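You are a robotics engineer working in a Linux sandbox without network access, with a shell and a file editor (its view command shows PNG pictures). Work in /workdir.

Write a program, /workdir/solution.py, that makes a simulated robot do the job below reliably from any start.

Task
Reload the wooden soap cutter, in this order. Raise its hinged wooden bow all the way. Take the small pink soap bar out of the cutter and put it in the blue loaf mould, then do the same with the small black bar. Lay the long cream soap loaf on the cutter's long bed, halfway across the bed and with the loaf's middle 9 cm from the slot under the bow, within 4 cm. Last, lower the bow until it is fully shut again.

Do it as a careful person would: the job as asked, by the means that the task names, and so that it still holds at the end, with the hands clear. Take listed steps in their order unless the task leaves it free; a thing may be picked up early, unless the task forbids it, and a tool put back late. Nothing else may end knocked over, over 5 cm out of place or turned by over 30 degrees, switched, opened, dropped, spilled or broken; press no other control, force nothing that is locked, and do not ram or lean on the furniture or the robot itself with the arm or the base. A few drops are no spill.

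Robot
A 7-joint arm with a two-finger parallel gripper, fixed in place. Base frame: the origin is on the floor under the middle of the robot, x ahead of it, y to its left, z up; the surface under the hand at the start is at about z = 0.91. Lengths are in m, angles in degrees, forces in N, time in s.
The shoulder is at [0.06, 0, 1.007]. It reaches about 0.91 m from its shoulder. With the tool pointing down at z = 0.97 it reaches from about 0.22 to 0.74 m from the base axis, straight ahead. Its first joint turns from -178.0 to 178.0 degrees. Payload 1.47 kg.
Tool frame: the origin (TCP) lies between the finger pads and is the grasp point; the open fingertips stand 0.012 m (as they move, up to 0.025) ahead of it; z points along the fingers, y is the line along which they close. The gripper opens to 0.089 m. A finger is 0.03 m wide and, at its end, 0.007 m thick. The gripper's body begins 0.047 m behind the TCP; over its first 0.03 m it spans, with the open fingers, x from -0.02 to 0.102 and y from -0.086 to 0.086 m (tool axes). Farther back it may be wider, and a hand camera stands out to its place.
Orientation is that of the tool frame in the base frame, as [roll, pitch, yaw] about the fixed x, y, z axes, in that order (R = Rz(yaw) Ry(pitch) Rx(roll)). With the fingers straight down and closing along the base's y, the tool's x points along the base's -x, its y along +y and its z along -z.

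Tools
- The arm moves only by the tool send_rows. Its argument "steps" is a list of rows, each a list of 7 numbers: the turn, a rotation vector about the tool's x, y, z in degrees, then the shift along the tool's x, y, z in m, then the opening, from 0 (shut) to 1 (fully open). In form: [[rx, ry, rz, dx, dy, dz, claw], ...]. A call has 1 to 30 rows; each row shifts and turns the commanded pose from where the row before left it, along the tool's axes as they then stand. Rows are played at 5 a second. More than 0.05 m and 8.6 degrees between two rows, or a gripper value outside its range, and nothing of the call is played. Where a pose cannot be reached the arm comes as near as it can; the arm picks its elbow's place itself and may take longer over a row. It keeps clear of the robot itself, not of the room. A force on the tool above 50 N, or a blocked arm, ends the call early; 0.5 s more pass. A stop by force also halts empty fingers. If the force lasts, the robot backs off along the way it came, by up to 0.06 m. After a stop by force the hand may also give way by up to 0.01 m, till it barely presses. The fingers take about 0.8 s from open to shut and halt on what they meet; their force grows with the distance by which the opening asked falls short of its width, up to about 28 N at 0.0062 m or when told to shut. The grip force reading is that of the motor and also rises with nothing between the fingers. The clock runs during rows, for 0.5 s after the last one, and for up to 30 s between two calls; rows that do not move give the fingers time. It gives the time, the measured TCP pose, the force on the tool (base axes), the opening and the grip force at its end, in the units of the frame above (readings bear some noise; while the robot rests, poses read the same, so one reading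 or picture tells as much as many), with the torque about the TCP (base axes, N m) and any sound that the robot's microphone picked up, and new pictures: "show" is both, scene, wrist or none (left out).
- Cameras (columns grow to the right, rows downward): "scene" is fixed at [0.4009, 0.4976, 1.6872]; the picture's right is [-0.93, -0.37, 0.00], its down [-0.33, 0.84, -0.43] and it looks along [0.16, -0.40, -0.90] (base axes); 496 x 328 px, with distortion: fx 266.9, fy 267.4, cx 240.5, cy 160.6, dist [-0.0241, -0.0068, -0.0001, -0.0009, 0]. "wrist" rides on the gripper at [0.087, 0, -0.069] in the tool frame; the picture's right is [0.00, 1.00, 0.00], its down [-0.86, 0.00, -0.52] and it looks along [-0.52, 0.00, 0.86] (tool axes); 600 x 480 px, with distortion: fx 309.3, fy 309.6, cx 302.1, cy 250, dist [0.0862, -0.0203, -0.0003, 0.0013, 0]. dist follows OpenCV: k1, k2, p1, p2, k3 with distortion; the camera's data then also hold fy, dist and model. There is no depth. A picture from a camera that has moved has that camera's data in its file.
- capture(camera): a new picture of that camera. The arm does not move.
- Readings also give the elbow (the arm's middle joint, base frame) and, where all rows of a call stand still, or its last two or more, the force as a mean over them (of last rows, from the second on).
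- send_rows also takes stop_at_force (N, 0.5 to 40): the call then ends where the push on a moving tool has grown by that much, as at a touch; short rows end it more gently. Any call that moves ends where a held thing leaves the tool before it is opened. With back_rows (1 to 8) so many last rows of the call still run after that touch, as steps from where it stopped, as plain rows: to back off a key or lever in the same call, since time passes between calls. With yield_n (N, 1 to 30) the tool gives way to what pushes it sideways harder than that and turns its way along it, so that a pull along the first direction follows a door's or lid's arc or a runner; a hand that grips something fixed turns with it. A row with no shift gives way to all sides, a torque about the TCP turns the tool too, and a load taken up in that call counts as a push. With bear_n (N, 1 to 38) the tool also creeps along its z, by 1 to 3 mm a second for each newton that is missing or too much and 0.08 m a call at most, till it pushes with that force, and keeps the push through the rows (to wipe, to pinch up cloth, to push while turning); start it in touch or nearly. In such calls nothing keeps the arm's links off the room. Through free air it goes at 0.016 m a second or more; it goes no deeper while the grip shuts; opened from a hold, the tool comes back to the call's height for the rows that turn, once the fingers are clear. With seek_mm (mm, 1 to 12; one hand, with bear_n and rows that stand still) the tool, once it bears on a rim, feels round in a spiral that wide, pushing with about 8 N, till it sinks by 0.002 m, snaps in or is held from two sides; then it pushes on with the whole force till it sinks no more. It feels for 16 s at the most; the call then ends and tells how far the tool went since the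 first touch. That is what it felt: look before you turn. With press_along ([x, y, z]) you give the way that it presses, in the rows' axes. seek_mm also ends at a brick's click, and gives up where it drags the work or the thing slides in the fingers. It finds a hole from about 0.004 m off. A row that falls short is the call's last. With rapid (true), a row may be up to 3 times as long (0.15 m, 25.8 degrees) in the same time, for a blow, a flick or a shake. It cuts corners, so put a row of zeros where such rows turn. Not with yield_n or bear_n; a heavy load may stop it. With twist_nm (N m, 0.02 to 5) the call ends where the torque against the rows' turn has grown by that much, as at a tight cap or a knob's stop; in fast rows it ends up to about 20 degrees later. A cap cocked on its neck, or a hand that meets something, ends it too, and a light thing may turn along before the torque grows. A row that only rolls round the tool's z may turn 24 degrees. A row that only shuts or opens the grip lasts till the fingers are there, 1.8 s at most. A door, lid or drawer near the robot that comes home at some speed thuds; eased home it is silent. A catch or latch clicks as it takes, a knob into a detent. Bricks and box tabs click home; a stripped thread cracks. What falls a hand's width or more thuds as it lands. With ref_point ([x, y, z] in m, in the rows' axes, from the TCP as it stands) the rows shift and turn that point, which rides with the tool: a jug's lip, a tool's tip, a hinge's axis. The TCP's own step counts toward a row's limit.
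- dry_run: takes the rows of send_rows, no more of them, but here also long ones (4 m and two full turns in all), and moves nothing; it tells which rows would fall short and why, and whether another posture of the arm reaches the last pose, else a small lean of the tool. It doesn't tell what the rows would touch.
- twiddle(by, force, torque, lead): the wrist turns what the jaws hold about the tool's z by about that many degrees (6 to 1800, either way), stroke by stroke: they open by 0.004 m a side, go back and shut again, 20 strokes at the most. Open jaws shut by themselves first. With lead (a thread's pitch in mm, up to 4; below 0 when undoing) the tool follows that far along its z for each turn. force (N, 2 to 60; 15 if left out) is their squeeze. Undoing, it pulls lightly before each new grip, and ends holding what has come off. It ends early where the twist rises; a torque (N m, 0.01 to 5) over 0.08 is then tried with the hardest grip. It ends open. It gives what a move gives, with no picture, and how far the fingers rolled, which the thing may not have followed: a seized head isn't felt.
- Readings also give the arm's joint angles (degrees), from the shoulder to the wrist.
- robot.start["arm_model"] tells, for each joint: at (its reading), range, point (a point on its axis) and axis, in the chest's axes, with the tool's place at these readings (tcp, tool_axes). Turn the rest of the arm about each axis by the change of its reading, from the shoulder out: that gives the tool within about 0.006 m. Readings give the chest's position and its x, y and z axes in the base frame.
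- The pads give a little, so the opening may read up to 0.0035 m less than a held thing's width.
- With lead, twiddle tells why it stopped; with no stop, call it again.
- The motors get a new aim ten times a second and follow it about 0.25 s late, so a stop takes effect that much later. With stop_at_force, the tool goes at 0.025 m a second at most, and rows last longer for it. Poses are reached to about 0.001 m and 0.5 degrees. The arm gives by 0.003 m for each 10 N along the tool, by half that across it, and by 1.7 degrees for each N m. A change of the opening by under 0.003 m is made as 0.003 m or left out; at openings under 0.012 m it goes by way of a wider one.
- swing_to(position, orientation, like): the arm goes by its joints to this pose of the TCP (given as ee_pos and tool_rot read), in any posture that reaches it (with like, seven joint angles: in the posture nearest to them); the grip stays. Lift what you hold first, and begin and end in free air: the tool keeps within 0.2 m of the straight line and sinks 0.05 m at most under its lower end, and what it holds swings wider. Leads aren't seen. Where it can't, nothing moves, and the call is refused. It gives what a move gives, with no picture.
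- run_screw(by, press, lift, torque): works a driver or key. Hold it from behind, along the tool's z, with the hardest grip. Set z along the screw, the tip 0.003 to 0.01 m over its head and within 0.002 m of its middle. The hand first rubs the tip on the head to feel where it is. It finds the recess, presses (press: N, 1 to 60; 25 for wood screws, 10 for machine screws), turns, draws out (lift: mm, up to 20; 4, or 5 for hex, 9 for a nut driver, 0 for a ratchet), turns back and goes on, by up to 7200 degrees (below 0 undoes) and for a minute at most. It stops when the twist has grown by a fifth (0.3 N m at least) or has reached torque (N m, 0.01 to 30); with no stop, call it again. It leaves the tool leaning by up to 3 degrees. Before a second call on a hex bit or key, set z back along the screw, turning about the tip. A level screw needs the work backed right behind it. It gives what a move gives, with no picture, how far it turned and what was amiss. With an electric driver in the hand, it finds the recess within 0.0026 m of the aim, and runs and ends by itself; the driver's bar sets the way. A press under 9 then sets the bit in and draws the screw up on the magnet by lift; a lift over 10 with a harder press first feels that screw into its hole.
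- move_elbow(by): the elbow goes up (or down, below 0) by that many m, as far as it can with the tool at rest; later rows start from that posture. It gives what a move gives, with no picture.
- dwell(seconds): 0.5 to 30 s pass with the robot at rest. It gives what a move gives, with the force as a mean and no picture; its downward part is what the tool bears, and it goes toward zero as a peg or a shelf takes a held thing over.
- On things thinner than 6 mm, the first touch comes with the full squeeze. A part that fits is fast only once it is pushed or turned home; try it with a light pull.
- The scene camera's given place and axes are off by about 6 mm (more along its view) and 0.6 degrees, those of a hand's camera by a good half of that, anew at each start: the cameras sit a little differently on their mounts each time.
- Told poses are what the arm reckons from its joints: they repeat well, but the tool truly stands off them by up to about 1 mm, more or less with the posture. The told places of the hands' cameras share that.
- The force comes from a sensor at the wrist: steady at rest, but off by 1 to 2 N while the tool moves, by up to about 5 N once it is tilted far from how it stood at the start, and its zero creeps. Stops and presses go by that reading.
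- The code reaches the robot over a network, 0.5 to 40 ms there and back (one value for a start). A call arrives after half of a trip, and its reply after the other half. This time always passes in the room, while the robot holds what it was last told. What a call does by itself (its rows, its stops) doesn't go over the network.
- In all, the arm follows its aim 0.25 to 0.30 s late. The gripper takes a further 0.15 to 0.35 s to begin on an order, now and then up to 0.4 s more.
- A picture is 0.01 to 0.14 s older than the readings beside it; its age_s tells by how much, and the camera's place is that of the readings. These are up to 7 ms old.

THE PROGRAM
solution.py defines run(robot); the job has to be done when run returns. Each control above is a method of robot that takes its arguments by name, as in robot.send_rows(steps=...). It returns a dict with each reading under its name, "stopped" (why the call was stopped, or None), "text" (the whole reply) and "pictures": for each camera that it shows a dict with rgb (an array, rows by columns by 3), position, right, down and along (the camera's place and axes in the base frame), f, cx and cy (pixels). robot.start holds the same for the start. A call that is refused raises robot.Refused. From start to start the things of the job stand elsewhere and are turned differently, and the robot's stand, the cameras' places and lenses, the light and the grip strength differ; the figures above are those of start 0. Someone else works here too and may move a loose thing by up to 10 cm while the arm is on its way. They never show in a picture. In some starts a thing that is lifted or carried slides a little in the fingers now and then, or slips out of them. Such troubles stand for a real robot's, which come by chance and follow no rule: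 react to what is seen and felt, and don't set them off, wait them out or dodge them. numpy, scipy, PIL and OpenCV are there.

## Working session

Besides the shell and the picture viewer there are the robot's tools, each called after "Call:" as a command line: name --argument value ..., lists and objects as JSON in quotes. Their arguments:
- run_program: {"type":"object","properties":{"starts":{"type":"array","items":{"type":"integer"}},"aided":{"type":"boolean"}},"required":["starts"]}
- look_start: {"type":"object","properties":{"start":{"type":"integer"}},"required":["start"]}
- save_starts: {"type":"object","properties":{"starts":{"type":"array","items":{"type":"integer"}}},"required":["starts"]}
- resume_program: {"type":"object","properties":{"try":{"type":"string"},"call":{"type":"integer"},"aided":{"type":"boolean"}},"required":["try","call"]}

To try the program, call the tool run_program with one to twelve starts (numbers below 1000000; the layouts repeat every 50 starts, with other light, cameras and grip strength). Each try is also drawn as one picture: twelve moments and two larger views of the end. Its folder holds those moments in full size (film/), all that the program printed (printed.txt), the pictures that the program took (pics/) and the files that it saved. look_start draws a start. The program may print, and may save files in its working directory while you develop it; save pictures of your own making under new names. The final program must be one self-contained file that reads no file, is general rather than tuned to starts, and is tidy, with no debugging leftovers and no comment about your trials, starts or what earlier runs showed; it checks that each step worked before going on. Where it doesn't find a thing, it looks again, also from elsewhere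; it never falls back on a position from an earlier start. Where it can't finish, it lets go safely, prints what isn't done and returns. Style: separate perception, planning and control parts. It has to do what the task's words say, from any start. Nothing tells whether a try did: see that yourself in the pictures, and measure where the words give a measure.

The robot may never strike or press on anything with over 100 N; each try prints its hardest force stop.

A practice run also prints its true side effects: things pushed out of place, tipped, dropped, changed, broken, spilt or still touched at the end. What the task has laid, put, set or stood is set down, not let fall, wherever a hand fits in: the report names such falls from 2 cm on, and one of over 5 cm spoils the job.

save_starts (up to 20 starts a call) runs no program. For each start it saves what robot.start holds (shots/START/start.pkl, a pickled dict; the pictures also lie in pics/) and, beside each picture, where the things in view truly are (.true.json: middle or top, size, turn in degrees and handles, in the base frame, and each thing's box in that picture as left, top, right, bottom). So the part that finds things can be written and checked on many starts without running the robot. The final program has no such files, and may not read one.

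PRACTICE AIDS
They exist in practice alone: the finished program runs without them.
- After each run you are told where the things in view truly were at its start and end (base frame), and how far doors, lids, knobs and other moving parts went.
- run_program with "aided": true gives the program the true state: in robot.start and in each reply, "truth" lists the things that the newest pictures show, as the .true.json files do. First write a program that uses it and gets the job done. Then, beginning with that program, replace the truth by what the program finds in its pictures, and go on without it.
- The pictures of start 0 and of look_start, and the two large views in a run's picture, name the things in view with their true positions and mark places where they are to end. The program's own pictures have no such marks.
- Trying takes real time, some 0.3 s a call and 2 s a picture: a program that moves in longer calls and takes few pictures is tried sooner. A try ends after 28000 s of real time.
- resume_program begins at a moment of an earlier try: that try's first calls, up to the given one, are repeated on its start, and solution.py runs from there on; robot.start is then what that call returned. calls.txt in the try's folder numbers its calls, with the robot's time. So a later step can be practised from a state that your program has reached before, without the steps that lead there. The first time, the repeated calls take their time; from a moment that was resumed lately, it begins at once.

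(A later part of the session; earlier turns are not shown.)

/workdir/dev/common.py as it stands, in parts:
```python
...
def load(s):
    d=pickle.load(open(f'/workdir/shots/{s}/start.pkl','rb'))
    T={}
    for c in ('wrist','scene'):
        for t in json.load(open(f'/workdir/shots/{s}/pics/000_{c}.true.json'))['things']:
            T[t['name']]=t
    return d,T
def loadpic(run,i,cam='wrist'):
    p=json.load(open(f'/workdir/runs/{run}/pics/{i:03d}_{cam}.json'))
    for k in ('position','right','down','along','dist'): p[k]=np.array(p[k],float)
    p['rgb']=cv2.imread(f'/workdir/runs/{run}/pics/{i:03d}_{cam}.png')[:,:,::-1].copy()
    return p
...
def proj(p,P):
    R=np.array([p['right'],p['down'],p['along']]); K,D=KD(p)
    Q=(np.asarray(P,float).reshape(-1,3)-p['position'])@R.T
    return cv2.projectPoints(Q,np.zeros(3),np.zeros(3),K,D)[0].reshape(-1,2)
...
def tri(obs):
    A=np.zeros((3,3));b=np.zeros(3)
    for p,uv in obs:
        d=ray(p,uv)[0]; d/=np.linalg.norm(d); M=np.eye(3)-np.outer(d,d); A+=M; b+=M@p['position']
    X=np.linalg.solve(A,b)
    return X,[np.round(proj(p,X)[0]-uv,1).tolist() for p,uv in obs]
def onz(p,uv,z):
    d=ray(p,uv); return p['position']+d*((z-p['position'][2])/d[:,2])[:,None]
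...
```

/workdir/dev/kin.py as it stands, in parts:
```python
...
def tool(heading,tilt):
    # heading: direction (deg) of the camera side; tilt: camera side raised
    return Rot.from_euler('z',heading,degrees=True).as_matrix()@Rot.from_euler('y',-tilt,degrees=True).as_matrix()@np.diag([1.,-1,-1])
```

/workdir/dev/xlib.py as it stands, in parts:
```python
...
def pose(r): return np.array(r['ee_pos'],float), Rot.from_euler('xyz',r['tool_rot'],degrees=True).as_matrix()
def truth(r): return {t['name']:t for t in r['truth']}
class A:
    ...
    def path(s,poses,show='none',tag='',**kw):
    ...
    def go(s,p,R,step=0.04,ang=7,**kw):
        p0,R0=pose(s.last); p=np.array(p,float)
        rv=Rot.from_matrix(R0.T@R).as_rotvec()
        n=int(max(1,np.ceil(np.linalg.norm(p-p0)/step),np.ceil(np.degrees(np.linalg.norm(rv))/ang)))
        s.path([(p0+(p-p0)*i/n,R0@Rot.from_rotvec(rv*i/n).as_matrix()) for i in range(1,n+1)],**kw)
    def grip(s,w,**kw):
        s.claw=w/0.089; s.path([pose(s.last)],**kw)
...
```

View /workdir/view/a.png

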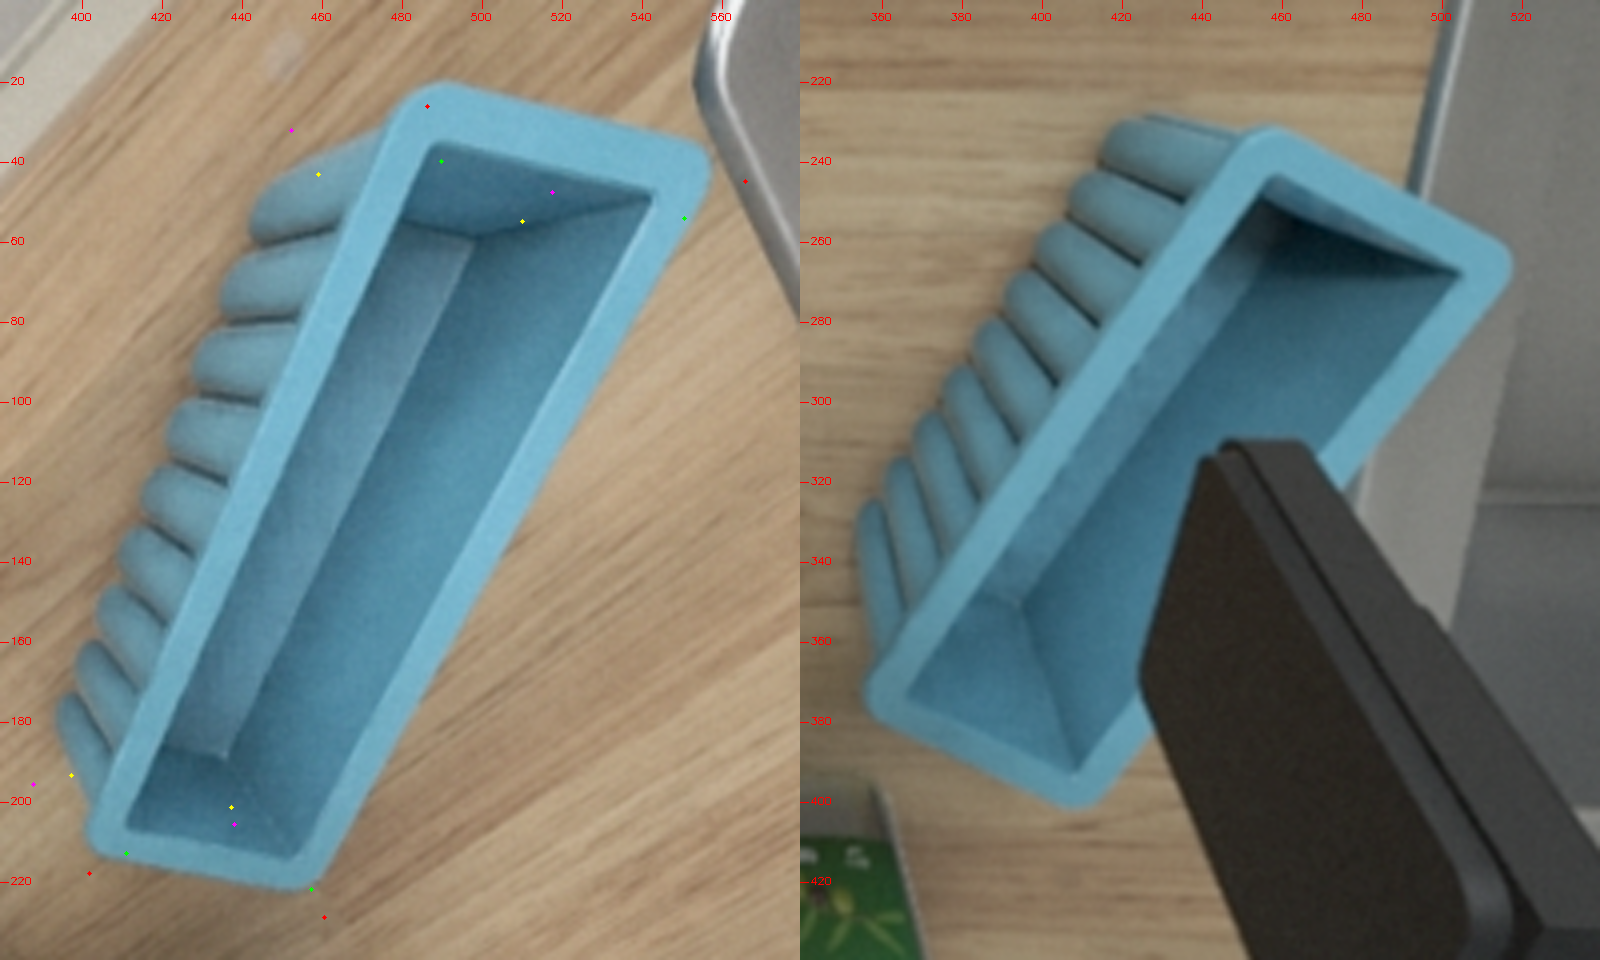

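```bash
cd /workdir/dev; python3 -c "
from common import *
np.set_printoptions(precision=4,suppress=True,linewidth=200)
def loc(p,m,pts,z):
    a=np.radians(m['yaw']);R=np.array([[np.cos(a),-np.sin(a),0],[np.sin(a),np.cos(a),0],[0,0,1]]);c=np.array([*m['centre'][:2],0])
    print((onz(p,pts,z)-c)@R)
d,T=load(10);p=d['pictures']['wrist'];m=T['silicone loaf mould']
f=lambda L:np.array(L)/4+[380-.37,-.37]
loc(p,m,f([(432,140),(656,194),(297,858),(124,828)]),.98)
loc(p,m,f([(474,240),(226,756)]),.918)
loc(p,m,f([(560,107),(490,565),(200,872),(280,335)]),.98)
d,T=load(0);m=T['silicone loaf mould'];p=loadpic('004_start0',11)
f=lambda L:(np.array(L)-[800,0])/4+[340-.37,200-.37]
loc(p,m,f([(1275,173),(1465,272),(1079,773),(906,697)]),.98)
loc(p,m,f([(1018,600)]),.918)
"
```

```text
[[-0.0849 -0.0319  0.98  ]
 [-0.0847  0.0195  0.98  ]
 [ 0.0738  0.0197  0.98  ]
 [ 0.0748 -0.0318  0.98  ]]
[[-0.0762  0.0183  0.918 ]
 [ 0.0658  0.0186  0.918 ]]
[[-0.0946 -0.0091  0.98  ]
 [-0.0095  0.0281  0.98  ]
 [ 0.0834 -0.0051  0.98  ]
 [-0.0463 -0.046   0.98  ]]
[[-0.0793 -0.0242  0.98  ]
 [-0.079   0.0275  0.98  ]
 [ 0.0817  0.0269  0.98  ]
 [ 0.0829 -0.0252  0.98  ]]
[[0.073  0.0239 0.918 ]]
```

```bash
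cd /workdir; cat > dev/explore3.py <<'E'
def Ry(t): return Rot.from_euler('y',t,degrees=True).as_matrix()
def Rz(t): return Rot.from_euler('z',t,degrees=True).as_matrix()
def bowframe(robot):
    b=truth(robot.capture(camera='scene'))['cutter bow']; h=np.array(b['handles'][0]); o=np.array(b['pivot'])
    print('   bow',b)
    return o,b['now']
def run(robot):
    a=A(robot); T=truth(robot.start); o=np.array(T['cutter bow']['pivot'])
    for p in ([0.36,0.3,1.25],[0.36,0.15,1.25]):
        a.go(p,tool(180,-45),show='wrist')
        for t in a.last['truth']: print('  ',t)
    a.go([0.33,0.25,1.25],tool(180,0)); a.go([0.35,0.1,1.22],tool(90,0))
    a.go(o+[-0.17,0,0.24],tool(0,30))
    for th0,th1,gam,G in ((0,34,54,[-0.130,-0.008,0.108]),(34,64,10,[-0.160,-0.0095,0.119])):
        o,now=bowframe(robot); th0=now
        G=np.array(G); R=Rz(2.0)@tool(0,94-gam)
        at=lambda t,b=0:(o+Ry(t)@(G-b*R[:,2]),Ry(t)@R)
        a.claw=0.6
        a.go(*at(th0,0.08),show='both')
        a.go(*at(th0),step=0.02,show='both')
        a.grip(0,show='both',tag='shut')
        ts=np.linspace(th0,th1,5)
        for t0,t1 in zip(ts,ts[1:]): a.path([at(t) for t in np.linspace(t0,t1,4)[1:]],tag=f'arc{t1}')
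        if th1==64:
            for t in range(65,73):
                a.path([at(t)],tag=f'end{t}'); bowframe(robot)
            a.path([at(69)])
        a.grip(0.05,show='both',tag='open')
        p,R=pose(a.last); a.go(p-0.08*R[:,2],R,show='both')
    o,now=bowframe(robot)
    a.go(o+[-0.17,0.08,0.2],tool(45,10),show='both')
    a.go(o+[-0.1,0.1,0.19],tool(90,0),show='both')
    a.go(o+[-0.17,0.1,0.15],tool(140,-10),show='both')
    a.go(o+[-0.1,0.1,0.19],tool(90,0),show='scene')
    T=truth(a.last); m=T['silicone loaf mould']; mc=np.array(m['centre'])
    # grip across the thickness
    b=T['pink clay soap bar']; c=np.array(b['centre']); R=tool(b['yaw']%180+90 if b['yaw']%180<90 else b['yaw']%180-90,-10)
    g=c+[0,0.005,0.029+0.003]
    a.claw=0.5; a.go(g-0.07*R[:,2],R,show='wrist'); a.go(g,R,step=0.02,show='both'); a.grip(0,show='wrist',tag='shut')
    a.go(g-0.12*R[:,2],R,show='both',tag='lift')
    R=tool(m['yaw']+180,-10); u=tool(m['yaw']+180,0)[:,0]
    g=mc+u*(0.005-0.035); g[2]=0.918+0.058+0.003
    a.go(g+[0,0,0.12],R,show='both'); a.go(g+[0,0,0.07],R,show='both')
    a.go(g+[0,0,-0.005],R,step=0.01,stop_at_force=4,show='both',tag='down'); print(truth(a.last)['pink clay soap bar'],truth(a.last)['silicone loaf mould'])
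    a.grip(0.03,show='both',tag='open'); print(truth(a.last)['pink clay soap bar'],truth(a.last)['silicone loaf mould'])
    a.go(g+[0,0,0.12],R,show='both'); print(truth(a.last)['pink clay soap bar'],truth(a.last)['silicone loaf mould'])
    pickle.dump(a.log,open('log.pkl','wb'))
E
cat dev/kin.py dev/xlib.py dev/explore3.py > solution.py
```

```text
(no output)
```

Call:
run_program --starts '[0]' --aided true

```text
start 0: the program ran to its end; ended at 68 s after 56 calls; force stops 0; side effects: none; picture: runs/006_start0/film.png
truly, at the start (base frame, m): cutter bow middle [0.499, -0.015, 1.029], turned to -0.0 degrees (shut 0.0, open 68.0); pink clay soap bar middle [0.484, 0.042, 0.985], turned 180.0 degrees; silicone loaf mould middle [0.579, 0.395, 0.945], turned -27.0 degrees; charcoal soap bar middle [0.484, 0.122, 0.985], turned 180.0 degrees; oat soap loaf middle [0.364, 0.355, 0.939], turned -118.0 degrees; soap cutter bed top [0.484, 0.042, 0.956], turned -90.0 degrees; wooden soap cutter middle [0.495, 0.058, 0.968], turned -90.0 degrees
truly, at the end (base frame, m): cutter bow middle [0.626, -0.017, 1.059], turned to 67.8 degrees (shut 0.0, open 68.0); pink clay soap bar middle [0.61, 0.38, 0.944], turned -117.0 degrees; silicone loaf mould middle [0.579, 0.395, 0.945], turned -27.0 degrees; charcoal soap bar middle [0.485, 0.119, 0.985], turned 180.0 degrees; oat soap loaf middle [0.364, 0.355, 0.939], turned -118.0 degrees; olive oil bottle middle [0.75, 0.32, 1.054], turned -90.0 degrees; lid middle [0.75, 0.32, 1.191], turned -90.0 degrees; sunflower oil bottle middle [0.75, 0.18, 1.046], turned -90.0 degrees; lid middle [0.75, 0.18, 1.177], turned -90.0 degrees; wooden soap cutter middle [0.495, 0.056, 0.968], turned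 -90.0 degrees; tap lever middle [0.778, 0.691, 0.982], turned to -0.0 degrees (shut 0.0, open 40.0); distilled water bottle cap middle [0.75, 0.04, 1.075], turned -90.0 degrees; distilled water bottle middle [0.75, 0.04, 0.995], turned -90.0 degrees; tap spout middle [0.701, 0.751, 1.182], turned to 0.0 degrees (shut 0.0, open 60.0)
truly, parts that move: cutter bow turns from 0 (shut) to 68 (open) degrees: -0 at the start, -0 to 68 on the way, 67.8 at the end; wing nut turns from 0 (shut) to 360 (open) degrees: 0 at the start, 0 to 0 on the way, 0 at the end; dial turns from 0 (shut) to 355 (open) degrees: 0 at the start, 0 to 0 on the way, 0 at the end; tap lever turns from 0 (shut) to 40 (open) degrees: -0 at the start, -0 to -0 on the way, -0 at the end; tap spout turns from 0 (shut) to 60 (open) degrees: 0 at the start, 0 to 0 on the way, 0 at the end
0.02, 0.0] w 0.0497 0.0 q [ 16  -7  -5  96   0  91 -78] []
 t 52.3 err [-0.0001 -0.0003 -0.0005] [ 0.12 -0.1   0.1 ] None F [0.0, 0.0, 0.2] M [0.02, 0.0, 0.0] w 0.0447 0.0 q [ 16  -8  -3 106 -10  84 -75] []
 t 53.7 err [0.0001 0.     0.0001] [ 0.13 -0.1   0.2 ] None F [0.1, 0.1, 0.1] M [-0.01, 0.01, 0.0] w 0.0447 0.1 q [ 15  -8  -4 118 -11  73 -75] []
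shut t 55.0 err [-0.0002  0.0001  0.0001] [-0.02 -0.   -0.1 ] None F [0.2, 0.1, 0.2] M [-0.01, 0.02, 0.0] w 0.0247 28.1 q [ 15  -8  -4 118 -11  73 -75] []
lift t 56.3 err [-0.0007  0.0001 -0.0001] [-0.17  0.1   0.2 ] None F [0.0, 0.0, -0.6] M [0.02, 0.0, 0.0] w 0.0247 28.0 q [ 16  -7  -2  97 -10  92 -76] []
 t 59.7 err [-0.0062 -0.0169  0.0028] [ 0.53 -0.2   2.95] None F [0.0, 0.1, -0.7] M [-0.01, 0.01, 0.01] w 0.0247 27.9 q [  36   50   10   22  -18  105 -113] []
 t 61.5 err [-0.0002  0.0012  0.0003] [-0.07  0.3   0.2 ] None F [-0.2, -0.1, -0.6] M [0.02, -0.03, 0.01] w 0.0247 28.7 q [  35   42    8   45  -14   90 -113] []
down t 64.7 err [-0.      0.0001  0.0233] [-0.37  0.2   0.2 ] stopped in row 7: the force on the tool changed by as much as was asked; the commanded pose now lies on the row's line, as far along as the tool got F [-0.3, -0.9, 0.6] M [0.04, -0.02, 0.0] w 0.0247 27.9 q [  33   38    8   60  -14   78 -111] []
{'name': 'pink clay soap bar', 'centre': [0.61, 0.38, 0.965], 'size': [0.025, 0.052, 0.058], 'yaw': -117.0, 'tilt': 1, 'foot_top_z': [0.936, 0.994]} {'name': 'silicone loaf mould', 'centre': [0.579, 0.395, 0.945], 'size': [0.18, 0.072, 0.07], 'yaw': -27.0, 'tilt': 0, 'foot_top_z': [0.91, 0.98]}
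open t 66.8 err [ 0.      0.0001 -0.0001] [ 0.21 -0.4  -0.49] None F [0.2, 0.1, 1.9] M [0.01, 0.01, 0.0] w 0.0299 0.0 q [  33   38    8   60  -15   78 -111] []
{'name': 'pink clay soap bar', 'centre': [0.61, 0.38, 0.944], 'size': [0.025, 0.052, 0.058], 'yaw': -117.0, 'tilt': 0, 'foot_top_z': [0.915, 0.973]} {'name': 'silicone loaf mould', 'centre': [0.579, 0.395, 0.945], 'size': [0.18, 0.072, 0.07], 'yaw': -27.0, 'tilt': 0, 'foot_top_z': [0.91, 0.98]}
 t 68.0 err [-0.0002 -0.0004 -0.0212] [-0.18  0.2   0.1 ] None F [-0.4, -0.1, 0.2] M [0.02, -0.05, 0.0] w 0.0299 0.1 q [  36   49    8   27  -15  100 -115] []
{'name': 'pink clay soap bar', 'centre': [0.61, 0.38, 0.944], 'size': [0.025, 0.052, 0.058], 'yaw': -117.0, 'tilt': 0, 'foot_top_z': [0.915, 0.973]} {'name': 'silicone loaf mould', 'centre': [0.579, 0.395, 0.945], 'size': [0.18, 0.072, 0.07], 'yaw': -27.0, 'tilt': 0, 'foot_top_z': [0.91, 0.98]}
```

```bash
cd /workdir; grep -v "pink clay\|charcoal\|soap cutter\|oat soap\|silicone" runs/006_start0/printed.txt | sed "s/'moves.*'axis'/'axis'/; s/'shut_open.*//; s/ q \[.*//" | cut -c1-170 | head -70; ls runs/006_start0/pics | grep wrist.png | tr '\n' ' '
```

```text
 t 1.9 err [0.0002 0.0004 0.0002] [-0.01 -0.1  -0.21] None F [-0.1, -0.3, -0.2] M [0.0, -0.04, 0.03] w 0.0889 0.1
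   {'name': 'cutter bow', 'centre': [0.499, -0.015, 1.029], 'handles': [[0.43, -0.021, 1.05]], 'axis': [0.0, 1.0, 0.0], 'pivot': [0.584, -0.011, 0.95], 'now': -0.0, 
   {'name': 'lid', 'centre': [0.75, 0.32, 1.191], 'size': [0.033, 0.033, 0.02], 'yaw': -90.0, 'tilt': 0, 'foot_top_z': [1.181, 1.201]}
   {'name': 'lid', 'centre': [0.75, 0.18, 1.177], 'size': [0.037, 0.037, 0.018], 'yaw': -90.0, 'tilt': 0, 'foot_top_z': [1.168, 1.186]}
   {'name': 'olive oil bottle', 'centre': [0.75, 0.32, 1.054], 'size': [0.062, 0.062, 0.288], 'yaw': -90.0, 'tilt': 0, 'foot_top_z': [0.91, 1.198]}
 t 3.3 err [-0.0013 -0.0006 -0.0009] [-0.1  0.1  0. ] None F [-0.5, 0.3, 0.7] M [-0.02, 0.02, -0.01] w 0.0889 0.1
   {'name': 'cutter bow', 'centre': [0.499, -0.015, 1.029], 'handles': [[0.43, -0.021, 1.05]], 'axis': [0.0, 1.0, 0.0], 'pivot': [0.584, -0.011, 0.95], 'now': -0.0, 
   {'name': 'lid', 'centre': [0.75, 0.18, 1.177], 'size': [0.037, 0.037, 0.018], 'yaw': -90.0, 'tilt': 0, 'foot_top_z': [1.168, 1.186]}
   {'name': 'lid', 'centre': [0.75, 0.32, 1.191], 'size': [0.033, 0.033, 0.02], 'yaw': -90.0, 'tilt': 0, 'foot_top_z': [1.181, 1.201]}
   {'name': 'distilled water bottle cap', 'centre': [0.75, 0.04, 1.075], 'size': [0.038, 0.037, 0.015], 'yaw': -90.0, 'tilt': 0, 'foot_top_z': [1.068, 1.083]}
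 t 5.5 err [0.0001 0.0007 0.0009] [ 0.1 -0.1  0. ] None F [0.0, 0.3, 0.2] M [-0.03, 0.01, 0.0] w 0.0889 0.0
 t 8.6 err [-0.0004  0.0006 -0.0008] [-0.1  0.1  0. ] None F [-0.2, 0.6, 0.4] M [-0.06, -0.03, 0.0] w 0.0889 0.1
 t 11.9 err [-0.0001 -0.001  -0.0003] [ 0.05 -0.1   0.09] None F [-0.5, 0.1, 0.7] M [-0.01, -0.03, 0.01] w 0.0889 0.0
   bow {'name': 'cutter bow', 'centre': [0.499, -0.015, 1.029], 'handles': [[0.43, -0.021, 1.05]], 'axis': [0.0, 1.0, 0.0], 'pivot': [0.584, -0.011, 0.95], 'now': -0.0, 
 t 12.9 err [ 0.0001 -0.      0.    ] [ 0.14 -0.1   0.08] None F [-1.2, -0.5, 0.5] M [0.03, -0.09, 0.04] w 0.0528 0.1
 t 14.2 err [ 0.0004  0.0003 -0.0004] [-0.13  0.    0.15] None F [0.1, -0.5, 0.4] M [0.03, 0.03, 0.04] w 0.0528 0.0
shut t 15.6 err [-0.0002  0.0006  0.0001] [-0.14  0.1  -0.08] None F [-0.5, 2.5, 1.0] M [0.05, 0.16, -0.03] w 0.0179 27.6
arc8.5 t 16.7 err [-0.0016  0.0003 -0.0017] [ 0.2  -0.5   0.09] None F [-1.1, 3.7, -1.8] M [0.26, 0.11, 0.04] w 0.0179 27.8
arc17.0 t 17.8 err [ 0.0001  0.0003 -0.0004] [ 0.08 -0.41 -0.03] None F [-4.1, 3.6, -1.1] M [0.18, 0.35, -0.03] w 0.0179 27.7
arc25.5 t 19.0 err [-0.0009  0.0003 -0.0007] [-0.06  0.09 -0.12] None F [-3.2, 3.5, -2.6] M [0.21, 0.28, -0.09] w 0.0179 28.0
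arc34.0 t 20.1 err [0.0011 0.0003 0.0003] [ 0.08 -0.22 -0.05] None F [-2.8, 2.9, -3.9] M [0.06, 0.25, -0.1] w 0.0179 27.9
open t 21.9 err [0. 0. 0.] [0. 0. 0.] None F [-0.4, 0.0, 0.0] M [0.01, -0.06, 0.0] w 0.0497 0.0
 t 23.0 err [-0.0008 -0.0022  0.0039] [-0.3   1.1  -0.02] None F [-0.3, -0.1, 0.1] M [0.01, -0.04, 0.0] w 0.0497 0.0
   bow {'name': 'cutter bow', 'centre': [0.559, -0.016, 1.063], 'handles': [[0.514, -0.022, 1.119]], 'axis': [0.0, 1.0, 0.0], 'pivot': [0.584, -0.012, 0.95], 'now': 34.3,
 t 25.1 err [-0.0002  0.0009 -0.0007] [0.14 0.1  0.01] None F [-0.7, -0.2, 0.4] M [0.0, -0.01, 0.03] w 0.0536 0.1
 t 26.5 err [ 0.0001 -0.0004  0.0004] [ 0.16 -0.1   0.08] None F [-0.3, 0.0, 0.8] M [-0.03, 0.05, 0.0] w 0.0536 0.0
shut t 28.0 err [-0.0001  0.0019 -0.0002] [-0.1  0.1 -0. ] None F [-0.8, 3.0, 0.7] M [-0.06, 0.0, -0.04] w 0.0179 27.6
arc41.724999999999994 t 29.2 err [-0.001   0.0015  0.0003] [ 0.01 -0.48  0.  ] None F [-2.9, 4.6, 1.1] M [0.08, 0.17, 0.19] w 0.0179 28.0
arc49.15 t 30.3 err [-0.0006  0.0014  0.0003] [0.13 0.15 0.04] None F [-2.7, 5.4, 1.4] M [0.04, 0.2, 0.1] w 0.0179 27.8
arc56.575 t 31.4 err [ 0.0006 -0.0001  0.0005] [0.11 0.18 0.2 ] None F [-1.5, 6.0, 2.1] M [0.19, 0.15, -0.16] w 0.0179 28.2
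arc64.0 t 32.6 err [ 0.0001 -0.0001  0.0001] [ 0.05 -0.2   0.12] None F [-2.1, 5.2, 1.7] M [0.29, 0.15, -0.16] w 0.0179 28.4
end65 t 33.3 err [-0.0001 -0.0003  0.0007] [0.08 0.2  0.01] None F [-2.1, 5.2, 1.7] M [0.32, 0.15, -0.17] w 0.0179 27.9
   bow {'name': 'cutter bow', 'centre': [0.62, -0.018, 1.061], 'handles': [[0.61, -0.024, 1.132]], 'axis': [0.01, 1.0, 0.0], 'pivot': [0.585, -0.014, 0.95], 'now': 65.0, 
end66 t 34.0 err [ 0.0005 -0.0003  0.0004] [-0.03 -0.    0.02] None F [-1.1, 5.2, 2.2] M [0.35, 0.06, -0.1] w 0.0179 27.9
   bow {'name': 'cutter bow', 'centre': [0.623, -0.018, 1.06], 'handles': [[0.614, -0.024, 1.131]], 'axis': [0.01, 1.0, 0.0], 'pivot': [0.585, -0.014, 0.95], 'now': 66.2,
end67 t 34.8 err [ 0.0003 -0.0003  0.0005] [-0.03  0.1   0.01] None F [0.0, 4.3, 2.9] M [0.15, 0.09, -0.08] w 0.0179 27.9
   bow {'name': 'cutter bow', 'centre': [0.625, -0.018, 1.059], 'handles': [[0.617, -0.024, 1.131]], 'axis': [0.01, 1.0, 0.0], 'pivot': [0.585, -0.014, 0.95], 'now': 67.2
end68 t 35.5 err [-0.0002 -0.0003  0.0004] [-0.03  0.2   0.01] None F [-2.6, 4.3, 4.2] M [0.23, 0.1, -0.08] w 0.0179 28.2
   bow {'name': 'cutter bow', 'centre': [0.626, -0.018, 1.058], 'handles': [[0.62, -0.024, 1.13]], 'axis': [0.01, 1.0, 0.0], 'pivot': [0.585, -0.014, 0.95], 'now': 68.0, 
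end69 t 36.3 err [-0.001  -0.0003  0.0012] [-0.14 -0.    0.02] None F [-5.5, 4.5, 4.3] M [0.14, 0.02, -0.11] w 0.0179 27.7
   bow {'name': 'cutter bow', 'centre': [0.628, -0.018, 1.058], 'handles': [[0.622, -0.024, 1.13]], 'axis': [0.01, 1.0, 0.0], 'pivot': [0.585, -0.014, 0.95], 'now': 68.0,
end70 t 37.0 err [-0.0009 -0.0005  0.0016] [-0.14 -0.    0.02] None F [-5.3, 3.9, 6.7] M [0.15, 0.21, -0.1] w 0.0179 27.4
   bow {'name': 'cutter bow', 'centre': [0.63, -0.018, 1.058], 'handles': [[0.625, -0.024, 1.13]], 'axis': [0.0, 1.0, 0.0], 'pivot': [0.586, -0.014, 0.95], 'now': 68.0, 
end71 t 37.8 err [ 0.001  -0.0001  0.0014] [-0.14 -0.    0.01] None F [-4.1, 2.9, 8.8] M [0.07, 0.15, -0.08] w 0.0179 28.4
   bow {'name': 'cutter bow', 'centre': [0.633, -0.018, 1.057], 'handles': [[0.63, -0.024, 1.129]], 'axis': [0.0, 1.0, 0.0], 'pivot': [0.587, -0.014, 0.951], 'now': 68.0,
end72 t 38.5 err [-0.0001 -0.0006  0.0021] [0.15 0.3  0.  ] None F [-3.9, 3.2, 10.3] M [0.04, 0.13, -0.08] w 0.0179 28.2
   bow {'name': 'cutter bow', 'centre': [0.635, -0.018, 1.057], 'handles': [[0.632, -0.024, 1.129]], 'axis': [0.0, 1.0, 0.0], 'pivot': [0.587, -0.014, 0.951], 'now': 68.0
 t 39.3 err [ 0.0006 -0.0002  0.0008] [-0.06  0.1   0.11] None F [-4.2, 2.5, 10.6] M [0.19, 0.08, -0.05] w 0.0179 28.3
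open t 41.5 err [-0.0013  0.0003 -0.0003] [ 0.1 -0.1  0. ] None F [-0.3, -0.1, 0.2] M [0.02, -0.04, 0.0] w 0.0497 0.0
 t 42.6 err [ 0.0027 -0.0029 -0.0089] [-0.05 -0.42 -0.57] None F [0.0, 0.1, 0.6] M [-0.02, 0.01, 0.0] w 0.0497 0.0
   bow {'name': 'cutter bow', 'centre': [0.626, -0.017, 1.059], 'handles': [[0.619, -0.024, 1.13]], 'axis': [0.0, 1.0, 0.0], 'pivot': [0.585, -0.014, 0.95], 'now': 67.8, 
 t 44.6 err [ 0.0002  0.0009 -0.0006] [-0.05 -0.1   0.3 ] None F [-0.3, -0.4, -0.1] M [0.06, -0.05, 0.01] w 0.0497 0.0
 t 46.6 err [0.0002 0.0001 0.001 ] [ 0.1  0.1 -0.2] None F [0.0, 0.1, -0.1] M [-0.01, -0.01, 0.0] w 0.0497 0.2
 t 48.7 err [ 0.      0.0007 -0.0004] [ 0.32 -0.3   0.1 ] None F [0.0, -0.1, -0.1] M [0.01, 0.0, 0.0] w 0.0497 0.0
 t 50.9 err [-0.0001 -0.0001  0.0007] [ 0.   0.2 -0.1] None F [0.1, -0.2, 0.1] M [0.04, 0.02, 0.0] w 0.0497 0.0
 t 52.3 err [-0.0001 -0.0003 -0.0005] [ 0.12 -0.1   0.1 ] None F [0.0, 0.0, 0.2] M [0.02, 0.0, 0.0] w 0.0447 0.0
 t 53.7 err [0.0001 0.     0.0001] [ 0.13 -0.1   0.2 ] None F [0.1, 0.1, 0.1] M [-0.01, 0.01, 0.0] w 0.0447 0.1
shut t 55.0 err [-0.0002  0.0001  0.0001] [-0.02 -0.   -0.1 ] None F [0.2, 0.1, 0.2] M [-0.01, 0.02, 0.0] w 0.0247 28.1
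lift t 56.3 err [-0.0007  0.0001 -0.0001] [-0.17  0.1   0.2 ] None F [0.0, 0.0, -0.6] M [0.02, 0.0, 0.0] w 0.0247 28.0
 t 59.7 err [-0.0062 -0.0169  0.0028] [ 0.53 -0.2   2.95] None F [0.0, 0.1, -0.7] M [-0.01, 0.01, 0.01] w 0.0247 27.9
 t 61.5 err [-0.0002  0.0012  0.0003] [-0.07  0.3   0.2 ] None F [-0.2, -0.1, -0.6] M [0.02, -0.03, 0.01] w 0.0247 28.7
down t 64.7 err [-0.      0.0001  0.0233] [-0.37  0.2   0.2 ] stopped in row 7: the force on the tool changed by as much as was asked; the commanded pose now lies on the 
open t 66.8 err [ 0.      0.0001 -0.0001] [ 0.21 -0.4  -0.49] None F [0.2, 0.1, 1.9] M [0.01, 0.01, 0.0] w 0.0299 0.0
 t 68.0 err [-0.0002 -0.0004 -0.0212] [-0.18  0.2   0.1 ] None F [-0.4, -0.1, 0.2] M [0.02, -0.05, 0.0] w 0.0299 0.1
000_wrist.png 001_wrist.png 002_wrist.png 009_wrist.png 010_wrist.png 011_wrist.png 016_wrist.png 017_wrist.png 019_wrist.png 020_wrist.png 021_wrist.png 044_wrist.png 045_wrist.png 047_wrist.png 048_wrist.png 049_wrist.png 051_wrist.png 052_wrist.png 053_wrist.png 054_wrist.png 055_wrist.png 056_wrist.png 057_wrist.png 058_wrist.png 059_wrist.png 
```

```bash
cd /workdir; python3 -c "
import cv2,numpy as np
ims=[cv2.imread(f'runs/006_start0/pics/{i:03d}_wrist.png') for i in (1,2,9,19,47,48,49,55,59)]
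cv2.imwrite('view/a.png',np.vstack([np.hstack(ims[i:i+3]) for i in range(0,9,3)]))"
```

```text
(no output)
```

View /workdir/view/a.png

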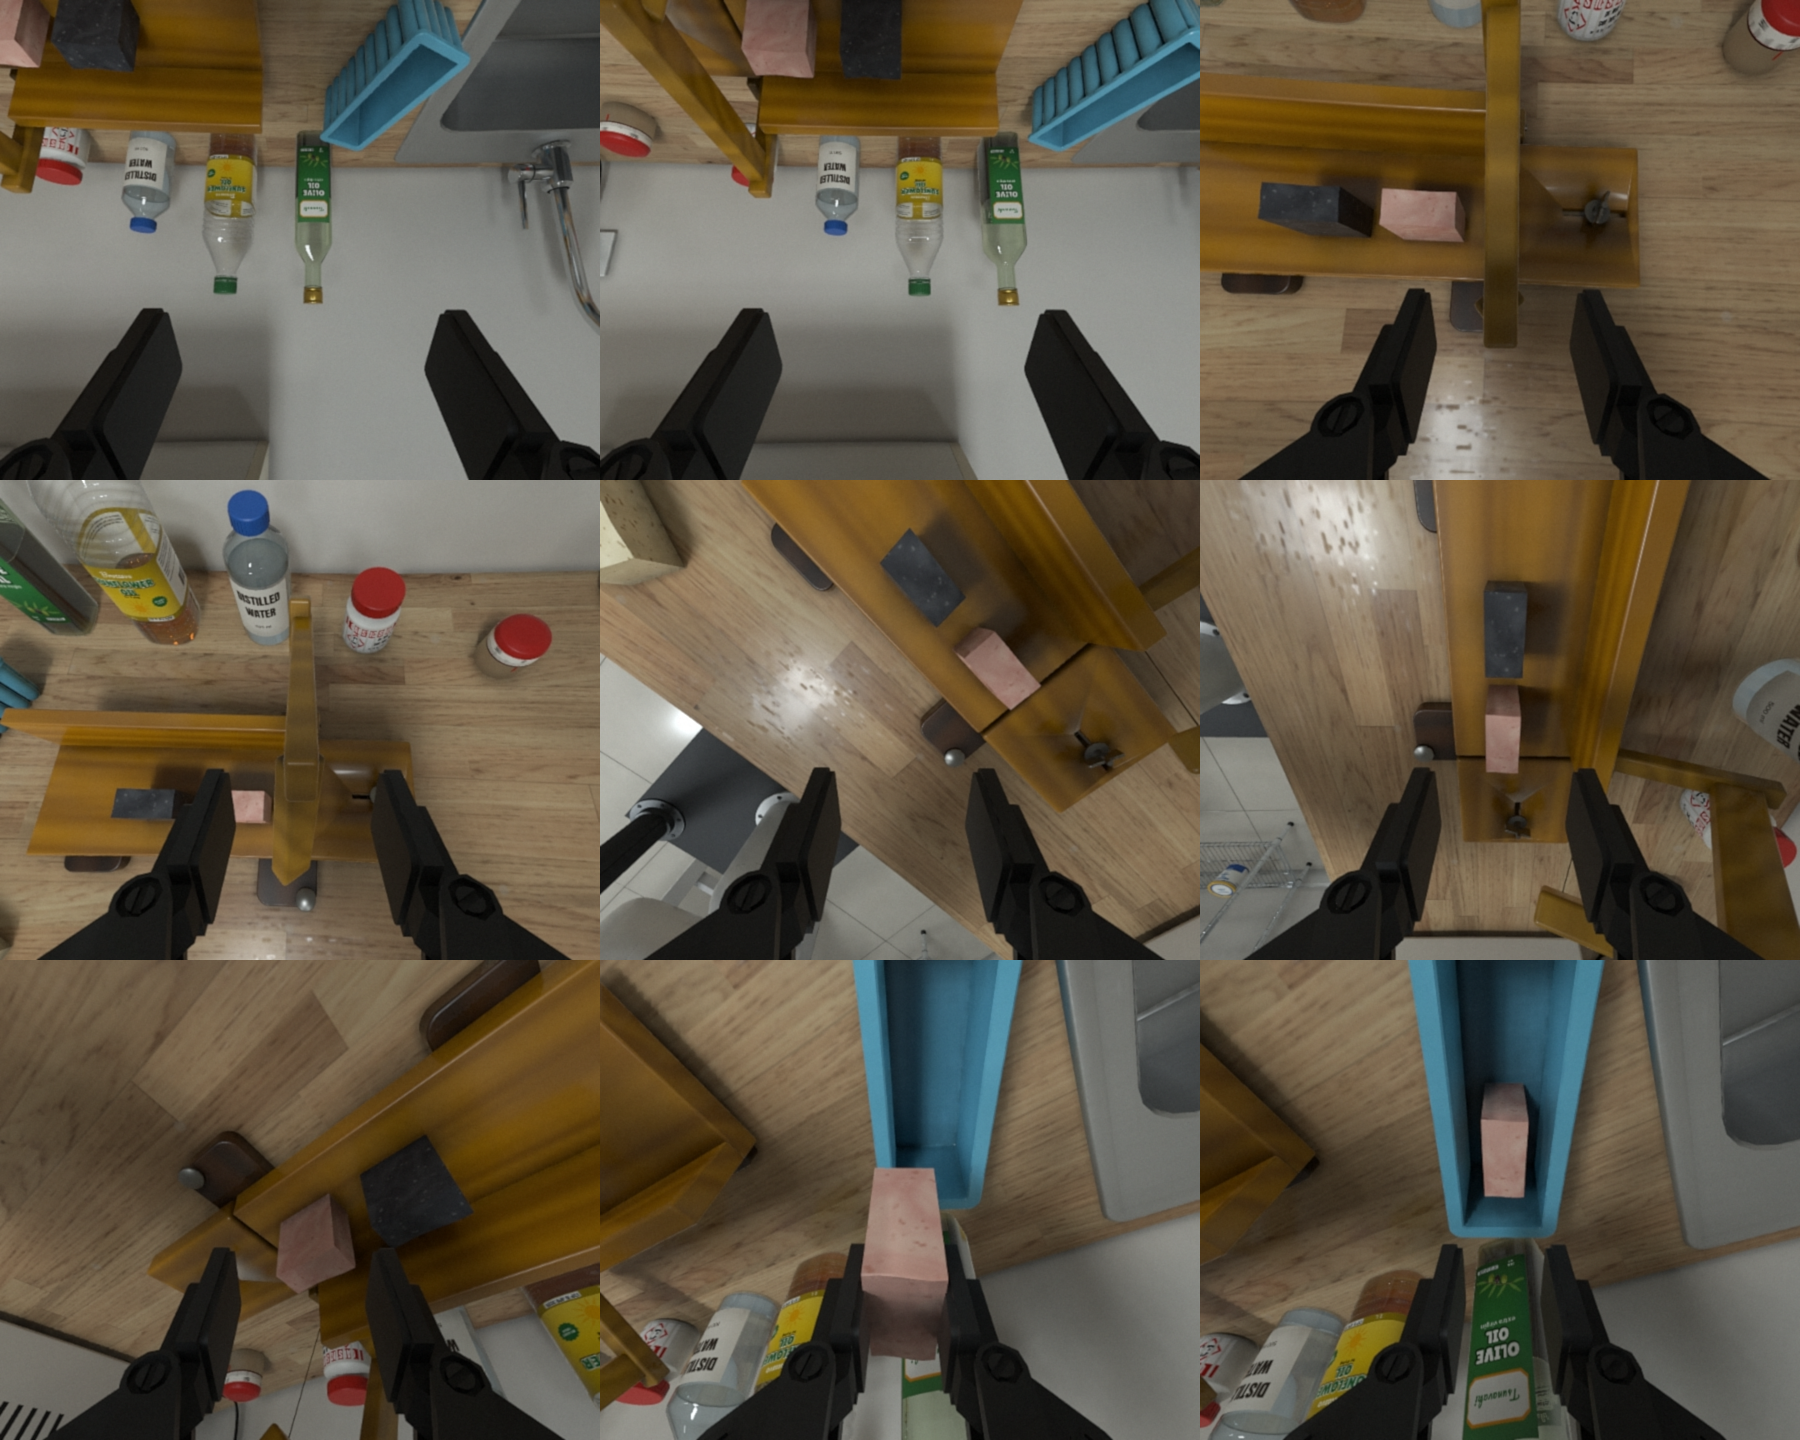

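```bash
cd /workdir/dev; python3 -c "
from common import *
np.set_printoptions(precision=3,suppress=True,linewidth=200)
P={i:loadpic('006_start0',i) for i in (1,2)}
X,e=tri([(P[1],np.array([268,441.])),(P[2],np.array([357,441.]))]);print('cab back',X,e)
print('wall foot',onz(P[1],[(400,164)],0.91))
d,T=load(0);p=d['pictures']['scene']
print('cab front',onz(p,[(156,38)],X[2]),onz(p,[(92,12)],X[2]))
print('micro',onz(p,[(275,40),(357,62)],0.92))
# blue bottle cap (z=1.08) in every start, from the scene picture, in the cutter frame
for s in range(40):
    d,T=load(s); pk=T['pink clay soap bar']; a=np.radians(round((pk['yaw']+180)%360/45)*45); R=np.array([[np.cos(a),-np.sin(a)],[np.sin(a),np.cos(a)]]);o=np.array(T['cutter bow']['pivot'][:2])
    out=None
    for c in ('wrist','scene'):
        p=d['pictures'][c];h=cv2.cvtColor(p['rgb'],cv2.COLOR_RGB2HSV)
        m=((h[...,0]>104)&(h[...,0]<120)&(h[...,1]>130)&(h[...,2]>40)).astype(np.uint8)
        n,l,st,ce=cv2.connectedComponentsWithStats(m)
        for i in np.argsort(-st[1:,4])+1:
            if st[i,4]<12: break
            w=onz(p,[ce[i]],1.077)[0,:2]; q=(w-o)@R
            if 0<q[0]<0.35 and -0.2<q[1]<0.2 and out is None: out=w
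    if out is None: print(s,'none', d['pictures']['scene']['position']);continue
    f=lambda q:(np.array(q[:2])-out)@R
    m=T['silicone loaf mould']
    print(s,'room: pivot',f(o),'mould',f(m['centre']),round(m['yaw']-np.degrees(a))%180,'loaf',f(T['oat soap loaf']['centre']),'base',f([0,0]),'cam',d['pictures']['scene']['position'])
"
```

```text
cab back [0.856 0.244 1.425] [[0.1, -1.0], [0.1, 1.0]]
wall foot [[0.84  0.503 0.91 ]]
cab front [[0.628 0.248 1.425]] [[0.749 0.232 1.425]]
micro [[ 0.606 -0.402  0.92 ]
 [ 0.27  -0.407  0.92 ]]
0 room: pivot [-0.156 -0.048] mould [-0.161  0.358] 153 loaf [-0.376  0.318] base [-0.74  -0.037] cam [0.401 0.498 1.687]
1 room: pivot [-0.097 -0.104] mould [-0.245  0.335] 100 loaf [-0.447  0.376] base [-0.747 -0.098] cam [0.053 0.647 1.528]
2 none [0.221 0.647 1.687]
3 room: pivot [-0.17  -0.039] mould [-0.152  0.356] 73 loaf [-0.429  0.352] base [-0.754 -0.099] cam [0.223 0.647 1.528]
4 room: pivot [-0.167  0.033] mould [-0.24   0.396] 9 loaf [-0.463  0.34 ] base [-0.801 -0.09 ] cam [0.4   0.498 1.687]
5 room: pivot [-0.158 -0.066] mould [-0.149  0.336] 84 loaf [-0.287  0.324] base [-0.792 -0.144] cam [0.052 0.649 1.687]
6 room: pivot [-0.146  0.004] mould [-0.149  0.37 ] 18 loaf [-0.429  0.355] base [-0.78  -0.096] cam [0.402 0.498 1.688]
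7 room: pivot [-0.126 -0.098] mould [-0.168  0.303] 82 loaf [-0.469  0.074] base [-0.742 -0.092] cam [0.052 0.497 1.688]
8 none [0.221 0.65  1.687]
9 none [0.221 0.648 1.687]
10 room: pivot [-0.171 -0.118] mould [-0.36   0.293] 123 loaf [-0.448  0.088] base [-0.751 -0.112] cam [0.05  0.648 1.527]
11 room: pivot [-0.113 -0.1  ] mould [-0.161  0.305] 113 loaf [-0.375  0.346] base [-0.746 -0.094] cam [0.401 0.646 1.528]
12 room: pivot [-0.148 -0.062] mould [-0.171  0.311] 165 loaf [-0.43   0.199] base [-0.782 -0.097] cam [0.052 0.648 1.525]
13 room: pivot [-0.154 -0.071] mould [-0.101  0.299] 91 loaf [-0.461  0.381] base [-0.838 -0.053] cam [0.399 0.498 1.687]
14 room: pivot [-0.225 -0.096] mould [-0.391  0.389] 26 loaf [-0.479  0.21 ] base [-0.787 -0.14 ] cam [0.055 0.5   1.529]
15 room: pivot [-0.218 -0.101] mould [-0.277  0.279] 147 loaf [-0.472  0.209] base [-0.744 -0.091] cam [0.398 0.498 1.687]
16 none [0.221 0.648 1.687]
17 room: pivot [-0.181  0.012] mould [-0.18   0.364] 177 loaf [-0.463  0.243] base [-0.765 -0.081] cam [0.053 0.498 1.688]
18 room: pivot [-0.192 -0.102] mould [-0.088  0.326] 87 loaf [-0.45   0.286] base [-0.786 -0.146] cam [0.404 0.646 1.687]
19 room: pivot [-0.165  0.039] mould [-0.257  0.391] 23 loaf [-0.464  0.326] base [-0.799 -0.038] cam [0.053 0.499 1.688]
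20 room: pivot [-0.164  0.023] mould [-0.176  0.381] 7 loaf [-0.446  0.163] base [-0.798 -0.09 ] cam [0.22  0.499 1.687]
21 room: pivot [-0.076 -0.099] mould [-0.264  0.357] 45 loaf [-0.384  0.01 ] base [-0.754 -0.093] cam [0.223 0.497 1.528]
22 room: pivot [-0.165 -0.065] mould [-0.215  0.365] 109 loaf [-0.439  0.376] base [-0.799 -0.142] cam [0.053 0.499 1.688]
23 room: pivot [-0.152 -0.049] mould [-0.307  0.343] 120 loaf [-0.457  0.412] base [-0.786 -0.09 ] cam [0.4   0.498 1.687]
24 room: pivot [-0.098 -0.107] mould [-0.143  0.338] 107 loaf [-0.457  0.275] base [-0.837 -0.051] cam [0.403 0.648 1.688]
25 room: pivot [-0.192 -0.11 ] mould [-0.091  0.36 ] 84 loaf [-0.399  0.225] base [-0.829 -0.104] cam [0.049 0.649 1.687]
26 room: pivot [-0.161 -0.13 ] mould [-0.211  0.32 ] 14 loaf [-0.45   0.286] base [-0.796 -0.045] cam [0.051 0.646 1.528]
27 room: pivot [-0.143 -0.134] mould [-0.422  0.311] 162 loaf [-0.44  0.14] base [-0.827 -0.099] cam [0.051 0.498 1.527]
28 room: pivot [-0.088 -0.102] mould [-0.17   0.247] 1 loaf [-0.444  0.027] base [-0.782 -0.046] cam [0.051 0.647 1.528]
29 room: pivot [-0.174 -0.123] mould [-0.241  0.293] 62 loaf [-0.422  0.342] base [-0.858 -0.039] cam [0.05  0.647 1.687]
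30 room: pivot [-0.153 -0.005] mould [-0.151  0.341] 168 loaf [-0.482  0.337] base [-0.837 -0.09 ] cam [0.401 0.498 1.687]
31 room: pivot [-0.159  0.001] mould [-0.161  0.362] 152 loaf [-0.457  0.138] base [-0.793 -0.087] cam [0.053 0.65  1.688]
32 none [0.049 0.649 1.687]
33 room: pivot [-0.165  0.013] mould [-0.111  0.376] 179 loaf [-0.337  0.356] base [-0.849 -0.087] cam [0.05  0.648 1.527]
34 room: pivot [-0.21  -0.095] mould [-0.24   0.297] 17 loaf [-0.437  0.267] base [-0.739 -0.088] cam [0.4   0.646 1.688]
35 room: pivot [-0.169 -0.066] mould [-0.148  0.381] 168 loaf [-0.467  0.152] base [-0.853 -0.046] cam [0.222 0.648 1.527]
36 room: pivot [-0.166 -0.005] mould [-0.211  0.391] 146 loaf [-0.45   0.315] base [-0.8   -0.082] cam [0.054 0.648 1.528]
37 room: pivot [-0.214 -0.097] mould [-0.106  0.328] 111 loaf [-0.425  0.255] base [-0.744 -0.09 ] cam [0.4   0.646 1.528]
38 room: pivot [-0.216 -0.093] mould [-0.162  0.288] 33 loaf [-0.472  0.108] base [-0.791 -0.137] cam [0.053 0.648 1.688]
39 room: pivot [-0.112 -0.101] mould [-0.116  0.336] 65 loaf [-0.301  0.229] base [-0.8   -0.145] cam [0.053 0.65  1.688]
```

```bash
cd /workdir/dev; python3 -c "import matplotlib; print(matplotlib.__version__)"; cat > col.py <<'E'
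from common import *
import matplotlib; matplotlib.use('Agg'); import matplotlib.pyplot as plt
def Rz(a): a=np.radians(a); return np.array([[np.cos(a),-np.sin(a),0],[np.sin(a),np.cos(a),0],[0,0,1]])
def sample(p,P):
    uv=proj(p,P); im=cv2.GaussianBlur(p['rgb'].astype(np.float32),(0,0),0.8); H,W=im.shape[:2]
    ok=(uv[:,0]>2)&(uv[:,0]<W-3)&(uv[:,1]>2)&(uv[:,1]<(H-3 if W<500 else 300))
    uv=np.round(uv[ok]).astype(int); return im[uv[:,1],uv[:,0]]
def feat(c):
    l=np.log(c+6); return np.c_[l[:,0]-l[:,1],l[:,1]-l[:,2],l.mean(1)]
rng=np.random.default_rng(0)
fig,ax=plt.subplots(2,3,figsize=(18,11))
for ci,cam in enumerate(('wrist','scene')):
  for s in range(40):
    d,T=load(s);p=d['pictures'][cam]
    pk=T['pink clay soap bar'];Rc=Rz(pk['yaw']+180);o=np.array(T['cutter bow']['pivot'])
    U=lambda lo,hi,n=60:rng.uniform(lo,hi,(n,3))
    wood=sample(p,U([-0.29,-0.25,-0.04],[-0.21,0.25,-0.04],300)@Rc.T+o)
    if len(wood)<30: continue
    w=np.median(feat(wood),0)
    S={'tan':wood[:60],'orange':sample(p,np.r_[U([-0.14,0.19,0.006],[-0.05,0.25,0.006],30),U([-0.03,0.02,0.03],[-0.03,0.25,0.06],20),U([-0.17,-0.008,0.1],[-0.02,-0.008,0.11],20)]@Rc.T+o)}
    for n,c in (('pink clay soap bar','magenta'),('charcoal soap bar','k'),('oat soap loaf','lime'),('silicone loaf mould','b')):
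        t=T[n];h=np.array(t['size'])/2*0.6; S[c]=sample(p,U(-h,h,40)@Rz(t['yaw']).T+t['centre'])
    for c,v in S.items():
        if len(v):
            f=feat(v); ax[ci,0].plot(f[:,0],f[:,1],'.',c=c,ms=2); f=f-w; ax[ci,1].plot(f[:,0],f[:,1],'.',c=c,ms=2); ax[ci,2].plot(f[:,2],f[:,0],'.',c=c,ms=2)
  for k in (0,1): ax[ci,k].set_xlim(-.5,.7); ax[ci,k].set_ylim(-.6,1.8); ax[ci,k].grid()
  ax[ci,2].set_ylim(-.5,.5);ax[ci,2].grid()
plt.tight_layout();plt.savefig('../view/a.png',dpi=85)
E
python3 col.py
```

```text
Traceback (most recent call last):
  File "<string>", line 1, in <module>
    import matplotlib; print(matplotlib.__version__)
    ^^^^^^^^^^^^^^^^^
ModuleNotFoundError: No module named 'matplotlib'
Traceback (most recent call last):
  File "/workdir/dev/col.py", line 2, in <module>
    import matplotlib; matplotlib.use('Agg'); import matplotlib.pyplot as plt
    ^^^^^^^^^^^^^^^^^
ModuleNotFoundError: No module named 'matplotlib'
```

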